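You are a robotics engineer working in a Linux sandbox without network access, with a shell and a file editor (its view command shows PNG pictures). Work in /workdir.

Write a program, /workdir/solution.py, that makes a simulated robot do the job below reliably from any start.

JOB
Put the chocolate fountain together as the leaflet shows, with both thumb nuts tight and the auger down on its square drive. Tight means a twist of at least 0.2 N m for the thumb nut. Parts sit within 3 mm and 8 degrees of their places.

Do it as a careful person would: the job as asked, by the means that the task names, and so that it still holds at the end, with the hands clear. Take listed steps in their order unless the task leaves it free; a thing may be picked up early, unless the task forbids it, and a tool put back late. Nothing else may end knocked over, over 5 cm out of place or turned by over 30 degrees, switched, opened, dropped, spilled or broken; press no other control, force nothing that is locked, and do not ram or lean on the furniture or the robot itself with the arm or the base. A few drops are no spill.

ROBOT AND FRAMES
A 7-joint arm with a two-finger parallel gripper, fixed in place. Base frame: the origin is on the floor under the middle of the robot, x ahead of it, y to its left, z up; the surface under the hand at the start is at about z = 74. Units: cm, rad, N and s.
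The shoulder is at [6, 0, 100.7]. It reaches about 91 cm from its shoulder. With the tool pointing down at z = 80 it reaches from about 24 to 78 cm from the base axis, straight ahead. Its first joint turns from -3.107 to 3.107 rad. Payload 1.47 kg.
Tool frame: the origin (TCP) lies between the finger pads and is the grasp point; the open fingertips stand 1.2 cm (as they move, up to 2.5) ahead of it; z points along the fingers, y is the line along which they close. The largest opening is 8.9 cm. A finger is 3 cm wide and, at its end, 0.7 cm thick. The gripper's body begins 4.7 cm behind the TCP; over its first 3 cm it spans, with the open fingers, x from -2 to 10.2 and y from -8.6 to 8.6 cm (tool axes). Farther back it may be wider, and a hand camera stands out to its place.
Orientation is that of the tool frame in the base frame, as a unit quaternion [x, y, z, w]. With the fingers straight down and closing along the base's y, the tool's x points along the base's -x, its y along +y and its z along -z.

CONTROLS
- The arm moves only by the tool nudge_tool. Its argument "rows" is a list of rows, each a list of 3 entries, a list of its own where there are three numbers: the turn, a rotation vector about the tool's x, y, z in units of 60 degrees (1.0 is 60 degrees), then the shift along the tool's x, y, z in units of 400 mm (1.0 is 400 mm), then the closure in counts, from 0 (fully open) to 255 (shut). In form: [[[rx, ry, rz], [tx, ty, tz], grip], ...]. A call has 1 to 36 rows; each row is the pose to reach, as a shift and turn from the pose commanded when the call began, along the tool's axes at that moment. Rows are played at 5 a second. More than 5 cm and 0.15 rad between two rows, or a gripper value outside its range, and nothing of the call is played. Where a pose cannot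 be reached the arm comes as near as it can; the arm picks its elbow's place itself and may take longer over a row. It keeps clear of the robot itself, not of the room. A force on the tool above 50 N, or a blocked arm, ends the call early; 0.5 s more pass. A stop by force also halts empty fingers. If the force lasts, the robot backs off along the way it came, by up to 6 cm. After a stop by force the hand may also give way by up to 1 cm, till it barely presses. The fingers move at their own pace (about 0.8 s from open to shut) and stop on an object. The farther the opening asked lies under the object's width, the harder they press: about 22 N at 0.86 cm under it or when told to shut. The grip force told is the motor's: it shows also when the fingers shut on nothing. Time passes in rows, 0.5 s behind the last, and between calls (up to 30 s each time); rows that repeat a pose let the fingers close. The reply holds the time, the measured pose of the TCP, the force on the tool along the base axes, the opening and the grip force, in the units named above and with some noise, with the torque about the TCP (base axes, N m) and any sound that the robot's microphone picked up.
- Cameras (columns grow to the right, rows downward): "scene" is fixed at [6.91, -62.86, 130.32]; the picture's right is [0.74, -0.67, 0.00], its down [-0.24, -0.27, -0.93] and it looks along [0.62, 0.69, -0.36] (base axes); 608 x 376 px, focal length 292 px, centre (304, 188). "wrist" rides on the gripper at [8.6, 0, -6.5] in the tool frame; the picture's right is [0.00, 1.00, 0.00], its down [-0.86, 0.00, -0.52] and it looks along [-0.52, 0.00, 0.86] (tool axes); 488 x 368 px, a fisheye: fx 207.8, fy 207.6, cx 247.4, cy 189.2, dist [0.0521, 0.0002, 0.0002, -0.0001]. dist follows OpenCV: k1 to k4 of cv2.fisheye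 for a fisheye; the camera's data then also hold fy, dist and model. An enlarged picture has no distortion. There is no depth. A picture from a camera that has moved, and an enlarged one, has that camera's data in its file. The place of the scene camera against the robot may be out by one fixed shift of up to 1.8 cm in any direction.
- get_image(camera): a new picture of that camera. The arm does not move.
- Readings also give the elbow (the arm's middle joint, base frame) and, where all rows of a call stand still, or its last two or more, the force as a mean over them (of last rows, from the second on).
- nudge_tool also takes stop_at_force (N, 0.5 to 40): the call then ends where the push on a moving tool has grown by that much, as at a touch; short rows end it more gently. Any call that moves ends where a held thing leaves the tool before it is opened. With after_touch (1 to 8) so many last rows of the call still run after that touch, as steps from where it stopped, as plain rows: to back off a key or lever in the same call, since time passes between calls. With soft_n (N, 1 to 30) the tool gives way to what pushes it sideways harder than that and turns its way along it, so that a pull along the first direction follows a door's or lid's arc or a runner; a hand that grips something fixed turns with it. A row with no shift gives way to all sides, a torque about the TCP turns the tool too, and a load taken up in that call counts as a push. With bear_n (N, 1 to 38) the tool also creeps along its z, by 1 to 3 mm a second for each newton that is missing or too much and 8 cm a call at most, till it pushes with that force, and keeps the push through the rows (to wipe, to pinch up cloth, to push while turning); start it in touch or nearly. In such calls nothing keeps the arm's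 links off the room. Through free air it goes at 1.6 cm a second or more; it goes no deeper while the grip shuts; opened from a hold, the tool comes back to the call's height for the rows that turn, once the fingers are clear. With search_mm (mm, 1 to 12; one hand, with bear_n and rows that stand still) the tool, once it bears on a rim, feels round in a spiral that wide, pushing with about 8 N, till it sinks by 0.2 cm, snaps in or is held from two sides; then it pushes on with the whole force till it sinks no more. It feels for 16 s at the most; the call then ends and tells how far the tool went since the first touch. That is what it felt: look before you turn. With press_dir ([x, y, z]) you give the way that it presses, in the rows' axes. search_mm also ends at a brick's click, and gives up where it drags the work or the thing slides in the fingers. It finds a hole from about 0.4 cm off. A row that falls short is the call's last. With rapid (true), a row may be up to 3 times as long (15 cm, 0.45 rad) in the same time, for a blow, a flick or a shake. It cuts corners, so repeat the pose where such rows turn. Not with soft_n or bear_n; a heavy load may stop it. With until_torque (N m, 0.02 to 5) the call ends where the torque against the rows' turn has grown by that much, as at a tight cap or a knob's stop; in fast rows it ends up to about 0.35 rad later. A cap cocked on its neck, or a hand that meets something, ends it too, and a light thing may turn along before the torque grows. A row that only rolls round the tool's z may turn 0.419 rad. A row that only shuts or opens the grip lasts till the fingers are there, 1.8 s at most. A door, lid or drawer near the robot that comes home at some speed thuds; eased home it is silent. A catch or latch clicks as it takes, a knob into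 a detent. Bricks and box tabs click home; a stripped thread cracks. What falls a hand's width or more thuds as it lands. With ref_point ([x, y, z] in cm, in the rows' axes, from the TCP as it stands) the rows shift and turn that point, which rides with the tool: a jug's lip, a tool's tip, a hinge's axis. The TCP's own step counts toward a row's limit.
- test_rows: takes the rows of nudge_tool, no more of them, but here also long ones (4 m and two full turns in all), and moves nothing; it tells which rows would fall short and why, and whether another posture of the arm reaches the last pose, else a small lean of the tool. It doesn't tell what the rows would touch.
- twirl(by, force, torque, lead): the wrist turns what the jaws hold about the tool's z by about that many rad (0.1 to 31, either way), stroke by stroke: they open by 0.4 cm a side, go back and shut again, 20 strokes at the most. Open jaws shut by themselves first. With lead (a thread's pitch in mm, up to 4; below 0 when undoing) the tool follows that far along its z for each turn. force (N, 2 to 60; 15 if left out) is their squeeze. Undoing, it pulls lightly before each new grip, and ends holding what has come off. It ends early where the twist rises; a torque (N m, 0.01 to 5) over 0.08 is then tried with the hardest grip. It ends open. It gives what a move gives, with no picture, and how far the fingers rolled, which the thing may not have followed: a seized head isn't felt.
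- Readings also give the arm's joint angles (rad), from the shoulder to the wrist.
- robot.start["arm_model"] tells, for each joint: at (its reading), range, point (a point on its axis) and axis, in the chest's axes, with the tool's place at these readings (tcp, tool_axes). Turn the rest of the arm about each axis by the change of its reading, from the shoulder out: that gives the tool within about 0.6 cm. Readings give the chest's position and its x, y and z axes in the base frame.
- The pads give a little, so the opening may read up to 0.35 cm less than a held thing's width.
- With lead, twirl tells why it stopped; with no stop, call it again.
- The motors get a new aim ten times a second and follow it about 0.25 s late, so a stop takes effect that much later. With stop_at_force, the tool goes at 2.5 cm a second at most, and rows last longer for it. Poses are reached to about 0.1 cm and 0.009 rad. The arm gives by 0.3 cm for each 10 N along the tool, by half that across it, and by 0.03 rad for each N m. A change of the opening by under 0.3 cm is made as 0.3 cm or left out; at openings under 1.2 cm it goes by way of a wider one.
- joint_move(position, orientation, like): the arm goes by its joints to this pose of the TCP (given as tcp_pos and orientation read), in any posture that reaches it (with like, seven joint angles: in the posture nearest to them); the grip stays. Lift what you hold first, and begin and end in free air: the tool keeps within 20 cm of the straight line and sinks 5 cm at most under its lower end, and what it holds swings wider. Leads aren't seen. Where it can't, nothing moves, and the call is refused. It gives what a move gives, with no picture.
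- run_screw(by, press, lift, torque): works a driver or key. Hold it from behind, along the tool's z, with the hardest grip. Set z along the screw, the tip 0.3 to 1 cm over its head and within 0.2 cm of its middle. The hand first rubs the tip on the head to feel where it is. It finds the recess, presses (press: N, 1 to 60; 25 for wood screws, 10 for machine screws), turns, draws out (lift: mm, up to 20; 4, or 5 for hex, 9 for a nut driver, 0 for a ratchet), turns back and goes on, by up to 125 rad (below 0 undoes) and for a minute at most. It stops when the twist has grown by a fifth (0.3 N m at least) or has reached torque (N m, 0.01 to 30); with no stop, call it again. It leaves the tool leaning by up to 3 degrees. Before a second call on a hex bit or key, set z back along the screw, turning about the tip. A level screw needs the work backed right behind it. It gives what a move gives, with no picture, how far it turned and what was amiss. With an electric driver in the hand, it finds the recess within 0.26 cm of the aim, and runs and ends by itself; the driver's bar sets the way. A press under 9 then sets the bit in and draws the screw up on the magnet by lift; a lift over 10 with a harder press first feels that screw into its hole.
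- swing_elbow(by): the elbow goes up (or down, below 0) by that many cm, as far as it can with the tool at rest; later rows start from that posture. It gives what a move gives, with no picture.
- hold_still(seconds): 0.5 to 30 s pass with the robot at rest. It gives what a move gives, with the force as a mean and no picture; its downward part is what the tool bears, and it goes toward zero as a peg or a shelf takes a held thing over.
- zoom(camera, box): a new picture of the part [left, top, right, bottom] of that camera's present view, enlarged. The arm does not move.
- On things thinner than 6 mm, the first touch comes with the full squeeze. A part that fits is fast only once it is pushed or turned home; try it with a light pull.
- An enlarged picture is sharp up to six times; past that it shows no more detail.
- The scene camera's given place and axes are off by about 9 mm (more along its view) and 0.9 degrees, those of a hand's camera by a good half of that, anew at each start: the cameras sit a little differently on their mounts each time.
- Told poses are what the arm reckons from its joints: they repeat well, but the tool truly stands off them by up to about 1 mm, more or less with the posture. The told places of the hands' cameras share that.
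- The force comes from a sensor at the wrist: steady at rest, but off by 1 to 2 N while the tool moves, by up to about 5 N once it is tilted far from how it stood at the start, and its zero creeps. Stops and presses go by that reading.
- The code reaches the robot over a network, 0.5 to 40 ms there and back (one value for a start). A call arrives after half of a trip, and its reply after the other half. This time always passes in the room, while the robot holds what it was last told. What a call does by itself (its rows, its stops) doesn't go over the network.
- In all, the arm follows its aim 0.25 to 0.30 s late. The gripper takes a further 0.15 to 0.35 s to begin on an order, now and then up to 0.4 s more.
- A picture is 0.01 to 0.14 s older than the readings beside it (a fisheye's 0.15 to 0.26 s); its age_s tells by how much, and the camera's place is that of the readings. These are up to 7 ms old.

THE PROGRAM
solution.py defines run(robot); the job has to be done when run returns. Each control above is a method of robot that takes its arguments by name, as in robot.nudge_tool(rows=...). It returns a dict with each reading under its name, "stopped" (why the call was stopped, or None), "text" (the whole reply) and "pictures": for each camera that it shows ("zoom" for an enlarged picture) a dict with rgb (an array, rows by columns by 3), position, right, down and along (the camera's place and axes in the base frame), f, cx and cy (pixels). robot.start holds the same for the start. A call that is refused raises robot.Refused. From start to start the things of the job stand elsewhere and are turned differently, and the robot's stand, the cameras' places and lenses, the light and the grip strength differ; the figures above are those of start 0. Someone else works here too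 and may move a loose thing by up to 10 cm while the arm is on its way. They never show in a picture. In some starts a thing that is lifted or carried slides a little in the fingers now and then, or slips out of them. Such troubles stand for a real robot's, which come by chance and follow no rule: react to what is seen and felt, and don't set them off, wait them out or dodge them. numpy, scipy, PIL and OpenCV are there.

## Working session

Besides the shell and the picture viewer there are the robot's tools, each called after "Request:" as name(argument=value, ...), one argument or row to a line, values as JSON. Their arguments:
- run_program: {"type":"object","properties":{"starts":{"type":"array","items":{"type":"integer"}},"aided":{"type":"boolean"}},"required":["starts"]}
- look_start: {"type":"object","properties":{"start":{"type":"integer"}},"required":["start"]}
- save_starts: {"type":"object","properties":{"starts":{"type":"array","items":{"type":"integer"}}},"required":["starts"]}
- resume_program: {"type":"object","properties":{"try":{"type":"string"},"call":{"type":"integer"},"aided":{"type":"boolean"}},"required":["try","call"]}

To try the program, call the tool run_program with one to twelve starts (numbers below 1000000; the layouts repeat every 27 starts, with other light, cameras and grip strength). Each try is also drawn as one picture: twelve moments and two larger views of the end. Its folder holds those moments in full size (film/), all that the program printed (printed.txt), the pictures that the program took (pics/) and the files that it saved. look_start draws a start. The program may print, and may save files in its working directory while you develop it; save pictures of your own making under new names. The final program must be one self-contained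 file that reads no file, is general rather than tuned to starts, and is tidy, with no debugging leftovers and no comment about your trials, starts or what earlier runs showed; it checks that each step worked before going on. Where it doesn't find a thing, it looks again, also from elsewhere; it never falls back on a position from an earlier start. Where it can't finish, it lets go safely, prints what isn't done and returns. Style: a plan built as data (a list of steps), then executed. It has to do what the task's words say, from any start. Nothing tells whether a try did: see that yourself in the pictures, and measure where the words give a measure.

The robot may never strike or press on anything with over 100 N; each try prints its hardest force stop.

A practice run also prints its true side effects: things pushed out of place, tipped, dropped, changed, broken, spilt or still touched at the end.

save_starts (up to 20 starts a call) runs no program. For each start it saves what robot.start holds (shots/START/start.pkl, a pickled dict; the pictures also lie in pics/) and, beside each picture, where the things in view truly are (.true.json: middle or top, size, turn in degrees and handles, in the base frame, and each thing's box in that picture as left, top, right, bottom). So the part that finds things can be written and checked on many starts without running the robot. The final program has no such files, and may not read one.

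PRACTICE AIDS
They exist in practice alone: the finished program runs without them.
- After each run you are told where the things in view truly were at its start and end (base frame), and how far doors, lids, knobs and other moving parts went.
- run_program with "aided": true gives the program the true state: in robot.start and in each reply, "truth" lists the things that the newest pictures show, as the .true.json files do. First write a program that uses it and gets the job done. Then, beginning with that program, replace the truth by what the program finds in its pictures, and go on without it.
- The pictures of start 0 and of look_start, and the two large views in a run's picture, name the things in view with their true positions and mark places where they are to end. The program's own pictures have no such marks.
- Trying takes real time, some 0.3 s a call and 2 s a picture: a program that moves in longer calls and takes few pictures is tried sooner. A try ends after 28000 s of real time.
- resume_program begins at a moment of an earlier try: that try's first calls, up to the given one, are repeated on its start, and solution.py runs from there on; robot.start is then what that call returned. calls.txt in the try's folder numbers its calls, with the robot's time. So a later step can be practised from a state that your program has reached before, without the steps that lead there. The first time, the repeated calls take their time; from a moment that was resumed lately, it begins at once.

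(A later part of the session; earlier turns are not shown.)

```bash
cd /workdir; cat src/a_head.py src/b_shapes.py src/c_vision.py
```

```text
"""Assembles the chocolate fountain, guided by the wrist camera and by touch.

Lengths are in cm and angles in rad. A stance is a hand pose [x, y, z, heading, pitch]
whose fingers close along a level line; a positive pitch tips them along the heading.
"""
from collections import Counter
from contextlib import suppress
from dataclasses import dataclass, field, replace
from functools import cached_property
from itertools import islice
from typing import Callable, NamedTuple

import cv2
import numpy as np
from scipy.ndimage import maximum_filter
from scipy.spatial.transform import Rotation

TABLE = 74.0
SHOULDER = np.array([6.0, 0.0, 100.7])
UP = np.array([0.0, 0.0, 1.0])
DEG = np.pi / 180
FULL_OPENING = 8.9
TRAVEL_HEIGHT = TABLE + 37
FAINT = 0.2          # an edge with less slope than this, in roots of pixel values, counts little
MOUNT_SPREAD = np.array([0.3, 0.3, 0.7, 0.007, 0.007, 0.007])


class Setback(Exception):
    """A step did not work out; it may be tried again."""


def rotation(vector):
    return Rotation.from_rotvec(vector).as_matrix()


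def level(angle):
    """The level unit vector(s) of this bearing."""
    return np.stack([np.cos(angle), np.sin(angle), np.zeros_like(angle)], -1)


def norm(vectors):
    return np.linalg.norm(vectors, axis=-1)


def wrap(angle, period=2 * np.pi):
    return (angle + period / 2) % period - period / 2


# ---------------------------------------------------------------- shapes of the things

def polyline(corners, step=0.2):
    """Points along the line through the corners, and its direction at each."""
    points, directions = [], []
    for a, b in zip(np.array(corners, float), np.array(corners[1:], float)):
        count = int(norm(b - a) / step) + 1
        points.append(a + np.outer((np.arange(count) + 0.5) / count, b - a))
        directions.append(np.tile((b - a) / norm(b - a), (count, 1)))
    return np.vstack(points), np.vstack(directions)


class Turned:
    """A round (or square) solid, given by its section: corners (radius, height, marks).

    The mark "o" says that a corner shows as a rim, "|" that the wall up to the next one is in sight.
    """

    def __init__(self, *section, x=0.0, square=False):
        self.corners = np.array([corner[:2] for corner in section], float)
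        self.marks = ["".join(corner[2:]) for corner in section]
        self.origin, self.square = np.array([x, 0, 0]), square
        cells = np.round(self.corners * 50 + [0, 1]).astype(np.int32)
        self.filled = cv2.fillPoly(np.zeros(cells.max(0)[::-1] + 3, np.uint8), [cells], 1)
        self.filled = cv2.erode(self.filled, np.ones((3, 3), np.uint8)) > 0

    def contains(self, points):
        x, y, z = np.moveaxis(points - self.origin, -1, 0)
        radius = np.maximum(abs(x), abs(y)) if self.square else np.sqrt(x * x + y * y)
        rows, columns = self.filled.shape
        return self.filled[(z * 50 + 1.5).clip(0, rows - 1).astype(int),
                           (radius * 50 + 0.5).clip(0, columns - 1).astype(int)]

    def around(self, corner, angles):
        return self.origin + corner[0] * (2 ** 0.5 if self.square else 1) * level(angles) + corner[1] * UP

    def lines(self, eye):
        """The rims, and the walls' outlines as seen from the eye."""
        x, y, z = eye - self.origin
        diagonals = np.arange(45, 406, 90) * DEG
        for corner, following, marks in zip(self.corners, np.roll(self.corners, -1, 0), self.marks):
            if "o" in marks and self.square:
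                yield polyline(self.around(corner, diagonals), corner[0] / 5)
            elif "o" in marks:
                angles = np.linspace(0, 2 * np.pi, 4 * int(4 + 3 * corner[0]), endpoint=False)
                yield self.around(corner, angles), level(angles + np.pi / 2)
            if "|" in marks:
                wall = following - corner
                cosine = (corner[0] + wall[0] / wall[1] * (z - corner[1])) / (np.hypot(x, y) + 1e-6)
                sides = np.arctan2(y, x) + np.arccos(cosine) * np.array([1, -1]) if abs(cosine) < 1 else []
                for angle in diagonals[:4] if self.square else sides:
                    yield polyline([self.around(corner, angle), self.around(following, angle)],
                                   0.1 + norm(wall) / 50)


class Flight:
    """The auger's screw: its upper rim winds down from the height `top` at the bearing `end`."""

    def __init__(self, radius, lead, bottom, top, end):
        self.radius, self.bottom, self.top, self.end = radius, bottom, top, end
        self.rise = lead / (2 * np.pi)

    def contains(self, points):
        x, y, z = np.moveaxis(points, -1, 0)
        under = (self.top + (np.arctan2(y, x) - self.end) * self.rise - z) % (2 * np.pi * self.rise)
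        return (x * x + y * y < self.radius ** 2) & (abs(under - 0.2) < 0.15) & (z > self.bottom) & (z < self.top)

    def lines(self, eye):
        heights = np.linspace(self.top, self.bottom, 200)
        angles = self.end + (heights - self.top) / self.rise
        rim = self.radius * level(angles) + np.outer(heights, UP)
        yield rim, level(angles + np.pi / 2) + UP * self.rise / self.radius
        yield polyline([rim[0], rim[0] * [0.4, 0.4, 1]], 0.05)


class Sheet:
    """A card that stands on its lower edge and leans back along x."""

    def __init__(self, width, back, height):
        self.half, self.back, self.height = width / 2, back, height

    def contains(self, points):
        x, y, z = np.moveaxis(points, -1, 0)
        return (abs(y) < self.half - 0.1) & (x < self.back) & (z > 0) & (z < x * self.height / self.back - 0.1)

    def lines(self, eye):
        top = np.array([self.back, 0, self.height])
        side = np.array([0, self.half, 0])
        yield polyline([top - side, -side, side, top + side, top - side], 1.5)


class Grip(NamedTuple):
    width: float
    depth: float    # from the pads' foremost corner to the part's far end


class Side(NamedTuple):
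    """How a part lies when it has fallen over, and how it is taken to be turned."""
    tilt: float     # degrees
    lift: float     # of the middle of its foot
    by_top: Grip
    by_foot: Grip = None
    spins: tuple = (0,)


@dataclass(eq=False)
class Kind:
    """A sort of thing, in its own frame: z up its axis from the middle of its foot."""
    name: str
    solids: list
    bulk: list                  # tubes (x, y, inner radius, outer radius, bottom, top) that enclose it
    edges: list = field(default_factory=list)
    period: int = 0             # degrees after which it looks the same again; 0 if it is round
    grip: Grip = None
    side: Side = None
    pitches: tuple = (45, 30, 15, 0)    # of the hand that fits it, in degrees, the best first
    bearings: int = 36          # from how many sides it can be taken
    keys: int = 0               # in how many turns it fits; 0 for any

    @cached_property
    def height(self):
        return max(tube[5] for tube in self.bulk)

    @cached_property
    def radius(self):
        return max(np.hypot(*tube[:2]) + tube[3] for tube in self.bulk)

    @cached_property
    def size(self):
        """The radius of a ball round its middle that encloses it."""
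        return np.hypot(self.radius, self.height / 2)


def tube(radius, top, bottom=0.0, inner=0.0, x=0.0, y=0.0):
    return x, y, inner, radius, bottom, top


def tier(name, radius, hub):
    skirt = [(2.355 + share * (radius - 2.355), z) for share, z in ((0.82, 0.6), (0.52, 1.15))]
    solid = Turned((1.96, 0.1), (radius, 0, "o"), *skirt, (2.355, hub, "o|"), (2.355, 2.8, "o"),
                   (2.08, 2.8, "o"), (1.96, 2.68))
    return Kind(name, [solid], [tube(radius, 1.1), tube(2.36, 2.8)], grip=Grip(4.65, 1.78), pitches=(45, 30))


BASE = Kind(
    "base",
    [Turned((0, 0), (7.8, 0), (7.8, 7), (11.31, 9.9, "o"), (10.82, 9.9, "o"), (8.53, 7.49, "o"), (8.3, 7.4),
            (0, 7.4)),
     Turned((0, 7.4), (0.36, 7.4, "|"), (0.36, 8.6, "o"), (0, 8.6), square=True),
     *[Turned((0, 7.4), (0.3, 7.4, "|"), (0.3, 9), (0.2, 9.1, "o"), (0, 9.1), x=x) for x in (6, -6)]],
    [tube(8.5, 7.4), tube(9.1, 8, 7, 8.5), tube(9.8, 8.7, 7.5, 9.1), tube(11.3, 9.9, 8.2, 9.8)], period=360)
BRACKET = Kind(
    "bracket",
    [Turned((1.55, 1.2), (2.46, 1.2, "o|"), (2.46, 3.6, "o"), (2.06, 3.6, "o"), (1.95, 3.48), (1.95, 1.6),
            (1.55, 1.6)),
     *[Turned((0.43, 0), (1.05, 0), (1.05, 0.5, "o"), (0.43, 0.5, "o"), x=x) for x in (6, -6)]],
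    [tube(2.47, 3.6), *[tube(1.05, 0.5, x=x) for x in (-6, -4.5, -3, 3, 4.5, 6)]],
    edges=[polyline([(2.9 * x, y, 0.5), (5.1 * x, y, 0.5)]) for x in (1, -1) for y in (0.78, -0.78)],
    period=180, grip=Grip(4.7, 1.4), side=Side(90, 2.4, Grip(4.9, 1.7), Grip(4.7, 0.35), (78, 90, 102)),
    pitches=(0, 15, -15, 30, -30), bearings=10, keys=2)
NUT = Kind(
    "thumb nut",
    [Turned((0.37, 0, "o"), (0.7, 0, "o"), (0.7, 0.6), (1.26, 0.6, "o|"), (1.26, 2, "o"), (0.37, 2, "o"))],
    [tube(1.3, 2)], grip=Grip(2.5, 0.9), side=Side(90, 1.25, Grip(2.5, 0.3), Grip(2.5, 0.25)), pitches=(0, 12, 24))
AUGER = Kind(
    "auger",
    [Turned((0, 0), (0.91, 0, "o|"), (0.91, 1.93, "o"), (0, 1.93), square=True),
     Turned((0, 2), (0.45, 2), (0.45, 17.45), (0.65, 17.45, "o|"), (0.65, 19.65), (0.63, 19.76, "o"), (0, 19.8)),
     Flight(radius=1.354, lead=2.152, bottom=2.5, top=17.23, end=0.015)],
    [tube(1.35, 17.2), tube(0.65, 19.8, 17.2)], period=360, grip=Grip(1.3, 17.65),
    side=Side(90, 1.35, Grip(1.3, 17.65), spins=(0, 72, 144, 216, 288)), pitches=(25, 35, 12, 45, 0), keys=4)
COLUMN = Kind(
    "column",
    [Turned((1.55, 0), (1.905, 0.11, "o|"), (1.905, 3.09), (2.36, 3.09, "o"), (2.36, 3.6, "o"), (1.905, 3.6, "o|"),
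            (1.905, 16.87, "o"), (1.785, 17, "o"), (1.55, 17, "o"))],
    [tube(2.36, 3.6, 3), tube(1.9, 17)], grip=Grip(3.8, 13), side=Side(92, 2.4, Grip(3.8, 11)),
    pitches=(30, 40, 15, 0))
SPACER = Kind(
    "spacer",
    [Turned((1.96, 0.1, "o"), (2.08, 0), (2.355, 0, "o|"), (2.355, 1.8, "o"), (2.08, 1.8, "o"), (1.96, 1.68))],
    [tube(2.36, 1.8)], grip=Grip(4.65, 0.35), side=Side(90, 2.27, Grip(4.65, 0.35)))
CROWN = Kind(
    "crown",
    [Turned((1.96, 0.1), (2.08, 0, "o"), (2.355, 0, "o|"), (2.355, 1.6, "o|"), (2.9, 3, "o"), (2.6, 3, "o"),
            (2.0, 1.6, "o"), (1.56, 1.57, "o"), (1.56, 1.2), (1.96, 1.2))],
    [tube(2.9, 3)], grip=Grip(5.7, 1.7), side=Side(80, 2.25, Grip(5.7, 1.2), Grip(4.65, 1.5)))
LARGE_TIER = tier("large tier", 7.23, 1.6)
MEDIUM_TIER = tier("medium tier", 5.83, 1.6)
SMALL_TIER = tier("small tier", 4.42, 1.5)
HOLDER = Kind(
    "auger holder", [Turned((1.5, 0), (2.96, 0, "o|"), (2.96, 2.96, "o"), (1.5, 3), square=True)],
    [tube(3.1, 3), *[tube(1.3, 3, x=x, y=y) for x in (2, -2) for y in (2, -2)]], period=90)
TROPHY = Kind(
    "trophy", [Turned((0, 0), (2.16, 0, "o"), (0.5, 1), (0.5, 3), (1.98, 4.5, "|"), (2.36, 8.8, "o"), (0, 8))],
    [tube(2.2, 1), tube(2.45, 8.8, 3.5)])
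LEAFLET = Kind(
    "leaflet", [Sheet(42.1, 14.4, 26.5)],
    [tube(3, 5.3 * (row + 1), x=2.5 + 2.9 * row, y=y) for row in range(5) for y in np.linspace(-19.5, 19.5, 11)],
    period=360)


@dataclass(eq=False)
class Thing:
    kind: Kind
    foot: np.ndarray
    axes: np.ndarray

    @property
    def yaw(self):
        return np.arctan2(-self.axes[0, 1], self.axes[1, 1])

    @property
    def tilt(self):
        return np.arccos(min(1.0, max(-1.0, self.axes[2, 2])))

    @property
    def middle(self):
        return self.at(self.kind.height / 2)

    def at(self, height, x=0.0):
        return self.foot + self.axes @ [x, 0, height]

    def within(self, origin, axes):
        """The thing as it stands in that frame."""
        return Thing(self.kind, (self.foot - origin) @ axes, axes.T @ self.axes)

    def carried(self, origin, axes):
        """The thing, given in a frame, when that frame stands there."""
        return Thing(self.kind, origin + axes @ self.foot, axes @ self.axes)

    def displace(self, twist):
        """Shifts the foot by twist[:3] and turns the thing about it by twist[3:]."""
        self.foot, self.axes = self.foot + twist[:3], rotation(twist[3:]) @ self.axes

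    def tubes(self):
        """Upright tubes that enclose the thing where it is."""
        tubes = np.array(self.kind.bulk, float)
        if self.tilt < 0.5:
            tubes[:, :2] = tubes[:, :2] @ self.axes[:2, :2].T + self.foot[:2]
            tubes[:, 4:] += self.foot[2]
            return tubes
        balls = [(self.at(z, x), radius) for x, _, _, radius, bottom, top in tubes
                 for z in np.linspace(bottom, top, int(top - bottom) + 2)]
        return np.array([tube(radius, z + radius, z - radius, x=x, y=y) for (x, y, z), radius in balls])

    def hides(self, points, eye):
        """Which of the points lie behind this thing for the eye."""
        rays = eye - points
        near = norm(np.cross(self.middle - eye, rays)) < norm(rays) * self.kind.size
        if near.any():
            shares = np.geomspace(0.06 / norm(rays).mean(), 0.9, 90)[:, None]
            probes = ((points[near] - self.foot) @ self.axes)[:, None] + (rays[near] @ self.axes)[:, None] * shares
            near[near] = np.any([solid.contains(probes).any(1) for solid in self.kind.solids], 0)
        return near

    def lines(self, eye):
        """Points on the thing's edges, hidden or not, and the edges' directions."""
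        own_eye = (eye - self.foot) @ self.axes
        lines = [line for solid in self.kind.solids for line in solid.lines(own_eye)] + self.kind.edges
        points, directions = (np.vstack(part) @ self.axes.T for part in zip(*lines))
        return points + self.foot, directions

    def outline(self, eye, others=()):
        """Those of the lines that show from the eye."""
        points, directions = self.lines(eye)
        shown = ~np.any([thing.hides(points, eye) for thing in {self, *others}], 0)
        return points[shown], directions[shown]


@dataclass(eq=False)
class Fountain(Thing):
    """The base with the parts fitted so far, which are given in its own frame."""
    fitted: list

    def members(self):
        return [Thing(BASE, self.foot, self.axes), *(part.carried(self.foot, self.axes) for part in self.fitted)]

    def tubes(self):
        return np.vstack([member.tubes() for member in self.members()])

    def hides(self, points, eye):
        return np.any([member.hides(points, eye) for member in self.members()], 0)

    def lines(self, eye):
        return [np.vstack(part) for part in zip(*(member.lines(eye) for member in self.members()))]


# ---------------------------------------------------------------- seeing

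GRAIN = 0.1          # the spacing of trial places


def fingertip(opening):
    """How far the fingertips stand ahead of the TCP."""
    return np.sqrt(5.5 ** 2 - (opening / 2 - 0.89) ** 2) - 3.0


def sample(image, pixels):
    """The image's values at a two-dimensional array of pixel positions."""
    return cv2.remap(image, pixels.astype(np.float32), None, cv2.INTER_LINEAR)


class View:
    """A picture of the wrist camera, with where the camera and the hand were."""
< truncated lines 353-376 >
...le = np.arctan2(aside, rays[..., 2])
            scale = angle * np.polyval([*lens["dist"][::-1], 1], angle ** 2) / aside
        else:
            scale = 1 / rays[..., 2].clip(1e-3)
        return rays[..., :2] * scale[..., None] * [lens["f"], lens.get("fy", lens["f"])] + [lens["cx"], lens["cy"]]

    def project(self, points):
        return self.pixels((points - self.eye) @ self.axes)

    def scale(self, point):
        """Pixels per cm at that point."""
        return self.picture["f"] / norm(point - self.eye)

    def sees(self, points):
        """Which points lie in the picture and not behind the hand."""
        rays, pixels = points - self.eye, self.project(points)
        shown = ((pixels > 4) & (pixels < self.size - 5)).all(-1) & (rays @ self.axes[:, 2] > 0.5 * norm(rays))
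        half, tip = self.opening / 2, fingertip(self.opening)
        boxes = np.array([[(-1.6, half - 0.05, tip - 5.5), (1.6, half + 1.4, tip + 0.1)],
                          [(-1.9, half - 0.4, -7), (1.9, half + 3.8, tip - 4.4)],
                          [(-2.4, 0, -9), (2.4, 5.4, -4.5)]])
        boxes = np.vstack([boxes, boxes * [1, -1, 1]]) - (self.eye - self.tcp) @ self.tool
        crossings = boxes[:, :, None] / (rays @ self.tool + 1e-9)
        enters, leaves = crossings.min(1).max(-1), crossings.max(1).min(-1)
        return shown & ~((enters < leaves) & (enters < 1) & (leaves > 0)).any(0)

    def trace(self, thing, others=()):
        """The thing's edge points in sight, the edges' normals in the picture, and the pixels
        by which each point moves along its normal for a shift of 1 cm along x, y and z."""
        points, directions = thing.outline(self.eye, others)
        shown = np.flatnonzero(self.sees(points))
        rays = points[shown] - self.eye
        cells = np.round(rays / norm(rays)[:, None] * norm(thing.middle - self.eye) / 0.25)
        shown = shown[np.unique(cells, axis=0, return_index=True)[1]]    # thins out crowded points
        points, directions = points[shown], directions[shown]
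        rates = (self.project(points[:, None] + 0.01 * np.eye(3)) - self.project(points)[:, None]) / 0.01
        along = np.einsum("ni,nij->nj", directions, rates)
        normals = along[:, ::-1] * [1, -1] / (norm(along)[:, None] + 1e-9)
        return points, normals, np.einsum("nij,nj->ni", rates, normals)

    def contrast(self, pixels, normals, blur):
        """The colour's slope across and along edges with these normals."""
        blur = 0.8 * 1.5 ** max(0, round(np.log(blur / 0.8) / np.log(1.5)))
        if blur not in self.slopes:
            smooth = cv2.GaussianBlur(self.image, (0, 0), blur) * np.float32(np.sqrt(blur) / 8)
            self.slopes[blur] = cv2.Sobel(smooth, -1, 1, 0), cv2.Sobel(smooth, -1, 0, 1)
        right, down = (sample(slope, pixels) for slope in self.slopes[blur])
        x, y = normals[..., :1], normals[..., 1:]
        return norm(right * x + down * y), norm(right * y - down * x)

    def evidence(self, points, normals, blur):
        """From -1 to 1: whether the picture has edges with these normals at the points."""
        across, along = self.contrast(self.project(points), normals, blur)
        return (across ** 2 - along ** 2) / (across ** 2 + along ** 2 + FAINT ** 2)

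    def nearest_edges(self, points, normals, reach):
        """How many pixels along its normal an edge lies from each point, and how sure that is."""
        step = max(0.5, reach / 8)
        offsets = np.arange(-np.ceil(reach / step) - 1, np.ceil(reach / step) + 2) * step
        across, along = self.contrast(self.project(points)[:, None] + offsets[:, None] * normals[:, None],
                                      normals[:, None], step * 1.5)
        before, here, after = across[:, :-2], across[:, 1:-1], across[:, 2:]
        quality = here / (here + FAINT) * ((here > 2 * along[:, 1:-1]) & (here >= before) & (here >= after))
        best = np.arange(len(points)), np.argmax(quality * np.exp(-(offsets[1:-1] / reach) ** 2), 1)
        between = (after - before)[best] / (2 * here - before - after)[best].clip(1e-6)
        return offsets[1:-1][best[1]] + step / 2 * between.clip(-1, 1), quality[best] ** 2


def on_table(thing, spread=0.5, rise=0.03):
    """The twists, one standard deviation each, that a thing on a level support can make."""
    turn = 0.1 if thing.kind.period or thing.tilt > 0.3 else 1e-6
    return np.diag([spread, spread, rise, 0, 0, turn])[[0, 1, 2, 5]]


def match(thing, views, others=()):
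    """The mean evidence for the thing's edges; little of it in sight counts as little evidence."""
    total, count = 0.0, 15
    for view in views:
        points, normals, _ = view.trace(thing, others)
        if len(points):
            total += view.evidence(points[None], normals, 0.025 * view.scale(thing.middle)).sum()
            count += len(points)
    return total / count


def scan(thing, views, twists, grain, others=()):
    """Those of the twists, best first and well apart, that suit the pictures; `grain` is their spacing."""
    turns, scores = rotation(twists[:, 3:]).swapaxes(1, 2), np.zeros(len(twists))
    for view in views:
        points, normals, _ = view.trace(thing, others)
        if len(points):
            moved = (points - thing.foot) @ turns + thing.foot + twists[:, None, :3]
            scores += view.evidence(moved, normals, 0.4 * grain * view.scale(thing.middle)).sum(1)
    twists = twists[np.argsort(0.01 * norm(twists) - scores)]
    while len(twists):
        yield twists[0]
        twists = twists[norm((twists - twists[0]) * np.repeat([1, thing.kind.size], 3)) > 3.5 * grain]


def lattice(twists, *steps):
    """All sums of the twists, each taken so many times as its list of steps says."""
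    return np.stack(np.meshgrid(*steps), -1).reshape(-1, len(steps)) @ np.array(twists)


def spin(thing, views, others=(), step=4):
    """Turns the thing about its own axis to where it suits the pictures best."""
    turned = [replace(thing, axes=thing.axes @ rotation(angle * DEG * UP))
              for angle in range(0, thing.kind.period, step)]
    others = [other for other in others if other is not thing]
    thing.axes = max(turned, key=lambda trial: match(trial, views, others)).axes


def fit(freedoms, views, reaches, others=(), mount=None):
    """Draws the things' outlines onto the pictures' edges, looking `reaches` cm round them in turn.

    `freedoms` gives for each thing the twists that it can make. A `mount` is improved along with them.
    """
    ends = np.cumsum([6] + [len(twists) for twists in freedoms.values()])
    state = np.zeros(ends[-1])
    if mount is not None:
        state[:6] = mount / MOUNT_SPREAD
    for reach in reaches:
        matrix, vector = np.eye(len(state)), -state
        for (thing, twists), first, last in zip(freedoms.items(), ends, ends[1:]):
            for view in views:
                points, normals, rates = view.trace(thing, others)
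                if not len(points):
                    continue
                scale = view.scale(points.mean(0))
                pixels = max(2.0, reach * scale)
                offsets, weights = view.nearest_edges(points, normals, pixels)
                weights /= (1 + (3 * offsets / pixels) ** 2) * (1 + (0.04 * scale) ** 2)
                rows = np.zeros((len(points), len(state)))
                rows[:, first:last] = np.hstack([rates, np.cross(points - thing.foot, rates)]) @ twists.T
                if mount is not None:
                    rows[:, :6] = -MOUNT_SPREAD * np.hstack([rates @ view.axes,
                                                             np.cross(points - view.eye, rates) @ view.axes])
                matrix += rows.T @ (rows * weights[:, None])
                vector += rows.T @ (weights * offsets)
        change = np.linalg.solve(matrix, vector)
        state += change
        for (thing, twists), first, last in zip(freedoms.items(), ends, ends[1:]):
            thing.displace(change[first:last] @ twists)
        if mount is not None:
            mount[:] = state[:6] * MOUNT_SPREAD
            for view in views:
                view.correct(mount)


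class EdgeMap:
    """The edges of several views, laid on level planes over a patch of the table.

    A cell holds a complex number: twice the bearing of the edge's normal, and how far the views agree.
    """

    def __init__(self, views, low, high, cell, screens=()):
        self.views, self.low, self.cell, self.screens = views, np.array(low, float), cell, screens
        blocks = np.ceil((np.array(high) - low) / cell / 6).astype(int)
        self.shape = 6 * blocks
        self.nodes = np.dstack([*(np.indices(blocks) * 6 + 2.5) * cell, np.zeros(blocks)]) + [*low, 0]
        self.layers = {}

    def spread(self, values):
        return cv2.resize(values.astype(np.float32), None, fx=6, fy=6)

    def layer(self, z):
        if z not in self.layers:
            nodes = self.nodes + z * UP
            total, weights = np.zeros(self.shape, np.complex64), np.float32(0.6)
            for view in self.views:
                points = nodes.reshape(-1, 3)
                shown = view.sees(points)
                for screen in self.screens:
                    shown &= ~screen.hides(points, view.eye)
                steepness = (view.eye[2] - z) / norm(view.eye - nodes)
                weight = self.spread(shown.reshape(steepness.shape) * steepness ** 2)
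                blur = max(0.5, 0.4 * self.cell * view.picture["f"] / abs(view.eye[2] - z))
                plane = sample(cv2.GaussianBlur(view.image, (0, 0), blur), self.spread(view.project(nodes)))
                slope = (cv2.Sobel(plane, -1, 0, 1) + 1j * cv2.Sobel(plane, -1, 1, 0)) / 8
                total += weight * (slope ** 2).sum(2) / ((abs(slope) ** 2).sum(2) + (2 * FAINT) ** 2)
                weights = weights + weight
            self.layers[z] = total / weights
        return self.layers[z]

    def scores(self, thing):
        """The mean evidence for the thing, posed as it is, with its foot over each cell."""
        points, directions = thing.outline(thing.middle + 60 * UP)
        flat = abs(directions[:, 2]) < 0.9
        points, directions = points[flat], directions[flat]
        cells = np.round((points[:, :2] - thing.foot[:2]) / self.cell).astype(int)
        heights = np.round(points[:, 2] / self.cell / 2) * self.cell * 2
        phases = -np.exp(2j * np.arctan2(directions[:, 1], directions[:, 0]))
        half = abs(cells).max()
        total = np.zeros(self.shape, np.float32)
        for z in np.unique(heights):
            kernel = np.zeros((2 * half + 1, 2 * half + 1), np.complex64)
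            np.add.at(kernel, tuple((cells[heights == z] + half).T), phases[heights == z])
            for part in (np.real, np.imag):
                total += cv2.filter2D(part(self.layer(z)), -1, part(kernel), borderType=cv2.BORDER_CONSTANT)
        return total / len(points)

    def candidates(self, poses):
        """The likeliest things, best first, that are one of the given ones moved over the table."""
        best, which = np.full(self.shape, -1.0), np.zeros(self.shape, int)
        for index, scores in enumerate(map(self.scores, poses)):
            which[scores > best] = index
            best = np.maximum(best, scores)
        peaks = np.argwhere(best == maximum_filter(best, 7))
        for i, j in peaks[np.argsort(-best[tuple(peaks.T)])]:
            thing = poses[which[i, j]]
            yield replace(thing, foot=np.append(self.low + self.cell * np.array([i, j]), thing.foot[2]))


def posed(kind, point, yaw=0.0, tilt=0.0, spun=0.0):
    """The kind at rest with its middle over the point: upright, on its side or upside down."""
    lift = 0 if tilt < 0.5 else kind.height if tilt > 2.6 else kind.side.lift
    axes = Rotation.from_euler("ZYZ", [yaw, tilt, spun]).as_matrix()
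    return Thing(kind, point + lift * UP - axes[:, 2] * [1, 1, 0] * kind.height / 2, axes)


def resting_poses(kind, support, cell, fallen):
    """For each way in which the kind can rest, as many turns as a map with such cells tells apart."""
    ways = [(0, 0, kind.period, kind.radius)]
    if fallen and kind.side:
        ways += [(kind.side.tilt, spun, 360, max(kind.radius, kind.height / 2)) for spun in kind.side.spins]
        ways += [(180, 0, kind.period, kind.radius)] if kind.side.by_foot else []
    return [[posed(kind, support * UP, yaw, tilt * DEG, spun * DEG)
             for yaw in np.arange(0, period * DEG + 1e-3, 1.5 * cell / size)] for tilt, spun, period, size in ways]


def settle(thing, views, twists, trials, others, starts=1):
    """Fits the thing from where it is and from the best of the trial twists; gives the best match."""
    others = [other for other in others if other is not thing]
    rated = []
    for twist in (np.zeros(6), *islice(scan(thing, views, trials, GRAIN, others), starts)):
        trial = replace(thing)
        trial.displace(twist)
        for reaches in ((0.3, 0.25, 0.2, 0.2, 0.15), (0.15, 0.12, 0.1, 0.08, 0.06)):
            fit({trial: twists}, views, reaches, others)
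        rated.append((match(trial, views, others) - 0.02 * twist.any(), trial))
    score, best = max(rated, key=lambda rating: rating[0])
    thing.foot, thing.axes = best.foot, best.axes
    return score


def level_shifts(span):
    steps = np.arange(-span, span + 0.01, GRAIN)
    return lattice(np.eye(6)[:2], steps, steps)


def settle_resting(thing, views, others, span=0.8):
    """Finds a thing that rests within `span` of where it is thought to be."""
    return settle(thing, views, on_table(thing, rise=0.06), level_shifts(span), others)


def settle_guide(thing, views, others):
    """Finds a member of the fountain, which may lean a little in its seat."""
    lean = 0 if thing.kind is BASE else 0.007
    return settle(thing, views, np.diag([0.07, 0.07, 0.07, lean, lean, 0.02]), level_shifts(0.5), others)


def settle_held(thing, views, others):
    """Finds a held part, which may have slid down and swung between the pads."""
    kind, across = thing.kind, views[0].tool[:, 1]
    pivot = views[0].tcp + views[0].tool[:, 2] * 1.5
    ahead, down, aside = (np.append(way, [0, 0, 0]) for way in (np.cross(across, UP), -UP, across))
    swing, sway = (np.append(np.cross(axis, thing.foot - pivot), axis) for axis in (across, np.cross(across, UP)))
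    turn = np.append([0, 0, 0], thing.axes[:, 2]) * (kind.period > 0)
    lever = max(kind.radius, norm(thing.foot - pivot))
    trials = lattice([down, ahead, swing, turn],
                     np.arange(-0.6, min(3.5, kind.height - kind.grip.depth), GRAIN), np.arange(-3, 4) * 1.3 * GRAIN,
                     np.arange(-7, 8) * 1.3 * GRAIN / lever, np.arange(-6, 7, 1.5) * DEG if kind is BRACKET else [0])
    twists = np.array([0.3 * down, 0.15 * ahead, 0.15 * aside, 0.02 * swing, 0.005 * sway, 0.03 * turn])
    return settle(thing, views, twists, trials, others, starts=5)
```

```bash
cd /workdir; sed -n 14,48p src/c_vision.py; cat src/d_arm.py src/e_plan.py
```

```text
class View:
    """A picture of the wrist camera, with where the camera and the hand were."""

    def __init__(self, picture, tcp, tool, opening):
        self.picture, self.tcp, self.tool, self.opening = picture, tcp, tool, opening
        self.told_eye = np.array(picture["position"], float)
        self.told_axes = Rotation.from_matrix(
            np.stack([picture["right"], picture["down"], picture["along"]], 1)).as_matrix()
        self.eye, self.axes = self.told_eye, self.told_axes
        self.fisheye = picture.get("model") == "fisheye"
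        self.image = np.sqrt(picture["rgb"].astype(np.float32) + 4)
        self.size = np.array(self.image.shape[1::-1])
        self.slopes = {}

    def correct(self, mount):
        """Allows for the shift and turn by which the camera sits off its told place."""
        self.eye = self.told_eye + self.told_axes @ mount[:3]
        self.axes = self.told_axes @ rotation(mount[3:])
        return self

    def pixels(self, rays):
        """Where directions, given in the camera's axes, show in the picture."""
        lens = self.picture
        if self.fisheye:
            aside = norm(rays[..., :2]) + 1e-9
            angle = np.arctan2(aside, rays[..., 2])
            scale = angle * np.polyval([*lens["dist"][::-1], 1], angle ** 2) / aside
        else:
            scale = 1 / rays[..., 2].clip(1e-3)
        return rays[..., :2] * scale[..., None] * [lens["f"], lens.get("fy", lens["f"])] + [lens["cx"], lens["cy"]]

    def project(self, points):
        return self.pixels((points - self.eye) @ self.axes)
# ---------------------------------------------------------------- the arm

def tool_axes(stance):
    angles = np.stack([stance[..., 3], -stance[..., 4]], -1)
    return Rotation.from_euler("ZY", angles).as_matrix() * [-1, 1, -1]


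def shifted(stance, shift):
    return stance + np.append(shift, [0, 0])


def to_polar(stance):
    """[radius, bearing, z, swing, pitch] about the shoulder; the last joint ends at swing 0."""
    x, y, _ = stance[:3] - SHOULDER
    bearing = np.arctan2(y, x)
    return np.array([np.hypot(x, y), bearing, stance[2], (stance[3] - bearing) % (2 * np.pi), stance[4]])


def from_polar(polar):
    radius, bearing, z, swing, pitch = np.transpose(polar)
    return np.stack([SHOULDER[0] + radius * np.cos(bearing), radius * np.sin(bearing), z,
                     bearing + swing, pitch], -1)


def route(stances, step=3.0, turn=0.12):
    """Closely spaced stances from the first (left out) through the others, on arcs round the shoulder."""
    path = []
    for start, end in zip(stances, stances[1:]):
        a, b = to_polar(start), to_polar(end)
        d = b - a
        length = norm([d[0], d[1] * max(a[0], b[0]), d[2]])
        count = int(max(length / step, np.hypot(d[1] + d[3], d[4]) / turn)) + 1
        path.append(from_polar(a + np.outer(np.arange(1, count + 1) / count, d)))
    return np.vstack(path)


def stretch(stance):
    """The distance from the shoulder to the wrist joint."""
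    x, y, z = (SHOULDER - stance[:3]) @ tool_axes(stance)
    return np.hypot(np.hypot(x, y) - 7.6, z + 24.7)


def at_height(stance, z):
    """The stance taken to this height, and as far in or out as the arm's reach demands."""
    polar = to_polar(stance)
    polar[0], polar[2] = max(polar[0], 30), z
    while stretch(from_polar(polar)) > 62 and polar[0] > 30:
        polar[0] -= 0.5
    return from_polar(polar)


class Kinematics:
    """The arm's joints, for many postures at once."""

    def __init__(self, start):
        model = start["arm_model"]
        chest, origin = np.array(start["chest axes"], float), np.array(start["chest position"], float)
        self.rest = np.array(model["at"])
        self.low, self.high = np.array(model["range"]).T
        self.points = np.array(model["point"]) @ chest + origin
        self.axes = np.array(model["axis"]) @ chest
        self.tcp = np.array(model["tcp"]) @ chest + origin
        self.tool = (np.array(model["tool_axes"]) @ chest).T

    def forward(self, joints):
        """The TCP, the tool's axes, and a point and the axis of each joint."""
        turn, shift = np.tile(np.eye(3), (len(joints), 1, 1)), np.zeros(3)
        points, axes = [], []
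        for point, axis, angle in zip(self.points, self.axes, (joints - self.rest).T):
            points.append(turn @ point + shift)
            axes.append(turn @ axis)
            turn = turn @ rotation(np.outer(angle, axis))
            shift = points[-1] - turn @ point
        return turn @ self.tcp + shift, turn @ self.tool, np.stack(points, 1), np.stack(axes, 1)

    def solve(self, stances):
        """Elbow-up postures for the stances, and whether each one gets there."""
        polar = np.array([to_polar(s) for s in stances])
        joints = np.tile([0, 0, 0, 1.7, 0, 1.3, 0], (len(stances), 1))
        joints[:, 0], joints[:, 6] = polar[:, 1], np.clip(np.pi - polar[:, 3], -2.9, 2.9)
        wanted = tool_axes(stances)
        for i in range(32):
            tcp, tool, points, axes = self.forward(joints)
            error = np.hstack([(stances[:, :3] - tcp) / 30,
                               Rotation.from_matrix(wanted @ tool.swapaxes(1, 2)).as_rotvec()])
            columns = np.concatenate([np.cross(axes, tcp[:, None] - points) / 30, axes], 2)
            inverse = columns @ np.linalg.inv(columns.swapaxes(1, 2) @ columns + 2e-3 * np.eye(6))
            ease = np.zeros_like(joints)
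            if i < 24:
                ease = np.clip(joints, self.low + 0.4, self.high - 0.4) - joints
                ease[:, 2] -= 0.2 * joints[:, 2] * np.abs(np.sin(joints[:, 1]))
            change = ease + np.einsum("nij,nj->ni", inverse, error - np.einsum("nij,ni->nj", columns, ease))
            change *= 0.4 / np.abs(change).max(1, keepdims=True).clip(0.4)
            joints = np.clip(joints + change, self.low + 0.1, self.high - 0.1)
        return joints, norm(error) < 0.003


class Arm:
    """Moves the hand and keeps track of the pose that was last commanded."""

    def __init__(self, robot):
        self.robot = robot
        self.kinematics = Kinematics(robot.start)
        self.reply = robot.start
        self.closure = 0
        self.adopt()

    @property
    def tcp(self):
        return np.array(self.reply["tcp_pos"], float)

    @property
    def axes(self):
        return Rotation.from_quat(self.reply["orientation"]).as_matrix()

    @property
    def opening(self):
        return self.reply["grip_width"]

    def adopt(self):
        """Takes the measured pose for the commanded one."""
        self.aim_axes = self.axes
        heading = np.arctan2(-self.aim_axes[0, 1], self.aim_axes[1, 1])
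        pitch = np.arctan2(self.aim_axes[:, 2] @ level(heading), -self.aim_axes[2, 2])
        self.stance = np.append(self.tcp, [heading, pitch])

    def aim(self, stance):
        self.stance, self.aim_axes = stance, tool_axes(stance)

    def rows(self, path):
        turns = Rotation.from_matrix(self.aim_axes.T @ tool_axes(path)).as_rotvec() / (60 * DEG)
        shifts = (path[:, :3] - self.stance[:3]) @ self.aim_axes / 40
        return [[turn.tolist(), shift.tolist(), self.closure] for turn, shift in zip(turns, shifts)]

    def play(self, path, **options):
        """Follows the path; False if it was stopped on the way."""
        for part in np.array_split(path, (len(path) + 23) // 24):
            start = self.stance
            self.reply = self.robot.nudge_tool(rows=self.rows(part), **options)
            reason = self.reply["stopped"] or ""
            if reason or norm(self.tcp - part[-1, :3]) > 0.5:
                if "stop_at_force" not in options or options["stop_at_force"] > 5 or not reason: note("STOP", reason, (self.tcp - part[-1, :3]).round(2), self.reply["wrist_force"], self.tcp)  #D
                self.adopt()
                if "left the tool" in reason:
                    raise Setback("it slipped out of the fingers")
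                if "on the row's line" in reason:
                    line = route([start, *part], 0.02, 0.002)
                    self.aim(line[np.argmin(norm(line[:, :3] - self.tcp) + norm(wrap(line - self.stance)[:, 3:]) * 5)])
                return False
            self.aim(part[-1])
        return True

    def move(self, *stances, step=3.0, **options):
        """Goes through the stances in free air and comes to rest."""
        path = route([self.stance, *stances], step)
        if not self.play(np.vstack([path, path[[-1, -1]]]), **options):
            raise Setback("the hand was stopped on its way")

    def feel(self, stance, force, step=0.4):
        """Goes slowly to the stance; True if something was touched first."""
        return not self.play(route([self.stance, stance], step, 0.04), stop_at_force=force)

    def swing_to(self, stance):
        """Goes by the joints to a stance in free air, with the elbow up."""
        joints, _ = self.kinematics.solve(stance[None])
        try:
            self.reply = self.robot.joint_move(
                position=stance[:3].tolist(), like=joints[0].tolist(),
                orientation=Rotation.from_matrix(tool_axes(stance)).as_quat().tolist())
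        except self.robot.Refused:
            note("REFUSED joint_move", to_polar(stance).round(2))  #D
            self.move(stance)
            return
        if self.reply["stopped"] or norm(self.tcp - stance[:3]) > 0.5:
            self.adopt()
            raise Setback("the arm was stopped on its way")
        self.aim(stance)

    def grip(self, opening):
        self.closure = int(np.clip(round(255 * (1 - opening / FULL_OPENING)), 0, 255))
        self.play(np.tile(self.stance, (6, 1)))

    def bear_down(self, force, **options):
        """Presses straight down where the hand stands."""
        self.reply = self.robot.nudge_tool(rows=self.rows(np.tile(self.stance, (4, 1))), bear_n=force,
                                           press_dir=(-self.aim_axes[2]).tolist(), **options)
        note("BEAR", options, str(self.reply["stopped"])[17:60], (self.tcp - self.stance[:3]).round(2), self.reply["wrist_force"])  #D
        self.adopt()

    def raise_elbow(self):
        self.reply = self.robot.swing_elbow(by=20)
        self.adopt()

    def twirl(self, angle, torque, lead):
        """Gives what stands between the fingers one stroke of screwing; True if it takes the torque."""
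        self.reply = self.robot.twirl(by=angle, force=15, torque=torque, lead=lead)
        reason = self.reply["stopped"]
        if reason: note("twirl", reason[:70], self.tcp - self.stance[:3])  #D
        self.adopt()
        if reason and "torque asked for" not in reason:
            raise Setback(reason)
        return bool(reason)


# ---------------------------------------------------------------- choosing grasps and ways

HOVER = 7.0                  # the hand looks at a part from this far above its grasp
FINGER_ROOMS = (1.6, 0.8)    # the jaws open so much wider than the part, the second where space is short
STROKE = 1.5                 # the hand turns so far at a time when it screws
ARM_FOOT = tube(8, SHOULDER[2] + 5, x=SHOULDER[0], y=SHOULDER[1])


class Grasp(NamedTuple):
    """Stances that take a part alike from several sides, and how it is then set down (in degrees)."""
    stances: list
    width: float
    end_pitch: float
    end_tilt: float


class Transfer(NamedTuple):
    way: np.ndarray      # stances from the carrying height down to the grasp
    width: float
    opening: float
    place: np.ndarray

    @property
    def over(self):
        return shifted(self.place, (self.way[0, 2] - self.place[2]) * UP)


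def stance_at(point, in_tool, heading, pitch):
    """The stance that brings a point of the tool frame to the given point."""
    stance = np.append(point, [heading, pitch])
    return shifted(stance, -tool_axes(stance) @ in_tool)


def grasp_stance(part, grip, heading, pitch):
    """The stance that takes the part across its axis, by the end that is nearer to the hand."""
    x, _, z = part.axes[:, 2] @ tool_axes(np.array([0, 0, 0, heading, pitch]))
    slant = np.arctan(x / z)
    beside = 1.5 - 1.34 * abs(slant)    # of the pads' foremost corner from the axis
    if part.tilt > 0.5:
        beside = max(beside, 3 * np.cos(slant) - part.kind.side.lift + 0.35)
    in_tool = [np.copysign(1, slant) * (1.5 - beside * np.cos(slant)), 0,
               fingertip(grip.width) + beside * abs(np.sin(slant))]
    return stance_at(part.at(grip.depth if z < 0 else part.kind.height - grip.depth), in_tool, heading, pitch)


def grasps(part):
    """The ways to take the part, the best first. One upside down is laid on its side, one on its side stood up."""
    kind, side = part.kind, part.kind.side
    if part.tilt < 0.5:
        headings = part.yaw + np.linspace(0, 2 * np.pi, kind.bearings, endpoint=False)
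        for pitch in dict.fromkeys([*kind.pitches, *range(45, -46, -15)]):
            yield Grasp([grasp_stance(part, kind.grip, h, pitch * DEG) for h in headings], kind.grip.width, pitch, 0)
    elif part.tilt > 2.6:
        headings = part.yaw + np.arange(45, 405, 90 if kind.period else 15) * DEG
        for pitch in (-62, -45, 45):
            yield Grasp([grasp_stance(part, side.by_foot, h, pitch * DEG) for h in headings], side.by_foot.width,
                        pitch - np.sign(pitch) * (180 - side.tilt), side.tilt)
    else:
        bearing = np.arctan2(part.axes[1, 2], part.axes[0, 2])
        for slant in (-75, 70, -62, -45, 45):
            heading, pitch = bearing + np.pi * (slant < 0), slant - np.sign(slant) * side.tilt
            yield Grasp([grasp_stance(part, side.by_top, heading, pitch * DEG)], side.by_top.width, slant, 0)
        for pitch in (0, 25, 45, -25, -45) if kind in (NUT, SPACER, CROWN) else ():
            by_faces = [stance_at(part.middle, fingertip(kind.height) * UP, bearing + turn * DEG, pitch * DEG)
                        for turn in (90, -90)]
            yield Grasp(by_faces, kind.height, pitch, side.tilt)


def hand_balls(opening):
    """Balls [x, y, z, radius] in the tool frame that fill the fingers, hand, camera and wrist."""
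    half, tip = opening / 2, fingertip(opening)
    side = [(x, half + 0.4 + 0.05 * k, tip - 0.4 - 0.9 * k, 0.42 + 0.05 * k)
            for x in (-1.1, 0, 1.1) for k in range(5)]
    side += [(0, half + 1.6, tip - 5.6, 1.5), (0, half + 2.6, tip - 7.5, 1.7), (0, 2.8, -6.9, 2.3),
             (0, 2.5, -10, 3), (0, 1.5, -13.5, 3.7), (-4, 1, -11.4, 2.6)]
    middle = [(0, 0, -6.9, 2.3), (9.3, 0, -8.5, 2.4), (7, 0, -11, 2), (5, 0, -13.5, 2),
              (0, 0, -18, 4.5), (0, 0, -23, 5), (0, 0, -27, 5)]
    return np.vstack([side, np.multiply(side, [1, -1, 1, 1]), middle])


def gaps(points, tubes):
    """The distance of each point from each of the upright tubes."""
    x, y, inner, outer, bottom, top = tubes.T
    away = np.hypot(points[..., :1] - x, points[..., 1:2] - y)
    return np.hypot(np.maximum(away - outer, inner - away).clip(0),
                    np.maximum(points[..., 2:] - top, bottom - points[..., 2:]).clip(0))


def shadows(tubes):
    """The tubes, drawn out down to the floor."""
    return tubes * [1, 1, 1, 1, 0, 1]


def path_costs(kinematics, paths, opening, obstacles):
    """What speaks against each path: nearness to things and to the ends of the arm's travel."""
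    balls, obstacles = hand_balls(opening), np.vstack([obstacles, ARM_FOOT])
    joints, reached = kinematics.solve(np.vstack(paths))
    tcp, tool, points, axes = kinematics.forward(joints)
    hand = tcp[:, None] + balls[:, :3] @ tool.swapaxes(1, 2)
    forearm = points[:, 5, None] - axes[:, 4, None] * np.arange(0, 35, 5)[:, None]
    spare = np.minimum(joints - kinematics.low, kinematics.high - joints).min(1)
    reached &= (hand[..., 2] - balls[:, 3]).min(1) > TABLE - 0.2
    costs = np.full(len(paths), np.inf)
    for i, rows in enumerate(np.split(np.arange(len(joints)), np.cumsum([len(path) for path in paths])[:-1])):
        far, swing = max(map(stretch, paths[i])), min(abs(wrap(to_polar(stance)[3])) for stance in paths[i])
        if far > 64 or swing < 0.25 or not reached[rows].all():
            continue
        room = np.minimum((gaps(hand[rows], obstacles) - balls[:, 3:]).min((0, 1)),
                          (gaps(forearm[rows], obstacles).min((0, 1)) - 7.5) / 2)
        if room.min() > 0.1:
            costs[i] = (np.sum(4 / (room + 0.5) ** 2) + max(0, far - 62)
                        + 4 * max(0, 0.5 - spare[rows].min()) + 5 * max(0, 0.7 - swing))
    return costs


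def way_down(stance, height, back=0):
    """The stances from this height to a grasp: over it, high, hovering, about to enter, and at it.

    The hand comes down `back` behind the grasp and enters from there.
    """
    behind = shifted(stance, -np.copysign(back, stance[4]) * level(stance[3]))
    high = shifted(behind, 2 * HOVER * UP)
    return np.array([at_height(behind, height), at_height(high, high[2]) if stretch(stance) > 50 else high,
                     shifted(behind, HOVER * UP), shifted(behind, (2.5 + 0.15 * back) * UP), stance])


def way_to_part(part, stance, height, obstacles):
    """The way down on which the part gets out from under whatever hangs over it, or None."""
    roofs, tubes = shadows(obstacles[obstacles[:, 4] > part.middle[2]]), part.tubes()
    for back in (0, 3, 6, 9):
        way = way_down(stance, height, back)
        if (gaps(tubes[:, [0, 1, 4]] + way[3, :3] - stance[:3], roofs) > tubes[:, 3:4]).all():
            return way
    return None


def plan_transfer(kinematics, part, goal, obstacles, carry, fitting):
    """The best transfer of the part to the goal, with its foot carried at the height `carry`, or None.

    Unless it is `fitting`, the part may arrive in any turn, and on its side if it cannot be stood up.
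    """
    kind, headings = part.kind, np.arange(0, 360, 10) * DEG
    for finger_room in FINGER_ROOMS:
        options = []
        for rank, grasp in enumerate(grasps(part)):
            if fitting and (grasp.end_tilt or grasp.end_pitch not in kind.pitches):
                continue
            holds = [part.within(stance[:3], tool_axes(stance)) for stance in grasp.stances]
            middle = posed(kind, goal.foot, tilt=grasp.end_tilt * DEG).middle
            places = [stance_at(middle, holds[0].middle, h, grasp.end_pitch * DEG) for h in headings]
            height, opening = carry + places[0][2] - goal.foot[2], grasp.width + finger_room
            ways = [way_to_part(part, stance, height, obstacles) for stance in grasp.stances]
            picks = [(way, hold) for way, hold in zip(ways, holds) if way is not None]
            paths = [route([place, shifted(place, (height - place[2]) * UP), place], 9) for place in places]
            costs = path_costs(kinematics, paths + [route(way, 4) for way, _ in picks], opening, obstacles)
            for (way, hold), pick_cost in zip(picks, costs[len(places):]):
                totals = pick_cost + costs[:len(places)] + 1.5 * rank + 0.3 * grasp.end_tilt
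                if fitting and kind.keys:
                    yaws = hold.carried(np.zeros(3), tool_axes(places[0])).yaw + headings
                    totals[abs(wrap(yaws - goal.yaw, 2 * np.pi / kind.keys)) > 5.01 * DEG] = np.inf
                options += [(total + 0.3 * abs(to_polar(way[-1])[3] - to_polar(place)[3]),
                             Transfer(way, grasp.width, opening, place))
                            for total, place in zip(totals, places) if np.isfinite(total)]
        for _, transfer in sorted(options, key=lambda option: option[0])[:60]:
            across = route([transfer.way[0], at_height(transfer.over, transfer.over[2])], 6, 0.3)
            if np.isfinite(path_costs(kinematics, [across], transfer.opening, obstacles)[0]):
                note("PLAN", kind.name, fitting, round(_, 1), finger_room, (to_polar(transfer.way[-1]) / [1, DEG, 1, DEG, DEG]).round(), (to_polar(transfer.place) / [1, DEG, 1, DEG, DEG]).round(), norm(transfer.way[3, :2] - transfer.way[4, :2]).round())  #D
                return transfer
    return None


def plan_twirl(kinematics, nut, obstacles):
    """The heading from which the upright hand has the most room to screw the nut down."""
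    headings = to_polar(np.append(nut.foot, [0, 0]))[1] + np.arange(140, 311, 10) * DEG
    stances = [grasp_stance(nut, NUT.grip, heading, 0) for heading in headings]
    paths = [route([*way_down(stance, TRAVEL_HEIGHT), stance - [0, 0, 0, STROKE + 0.2, 0]], 6) for stance in stances]
    costs = path_costs(kinematics, paths, NUT.grip.width + FINGER_ROOMS[0], obstacles)
    if np.isinf(costs.min()):
        raise Setback("there is no room to turn the thumb nut")
    return headings[costs.argmin()]
```

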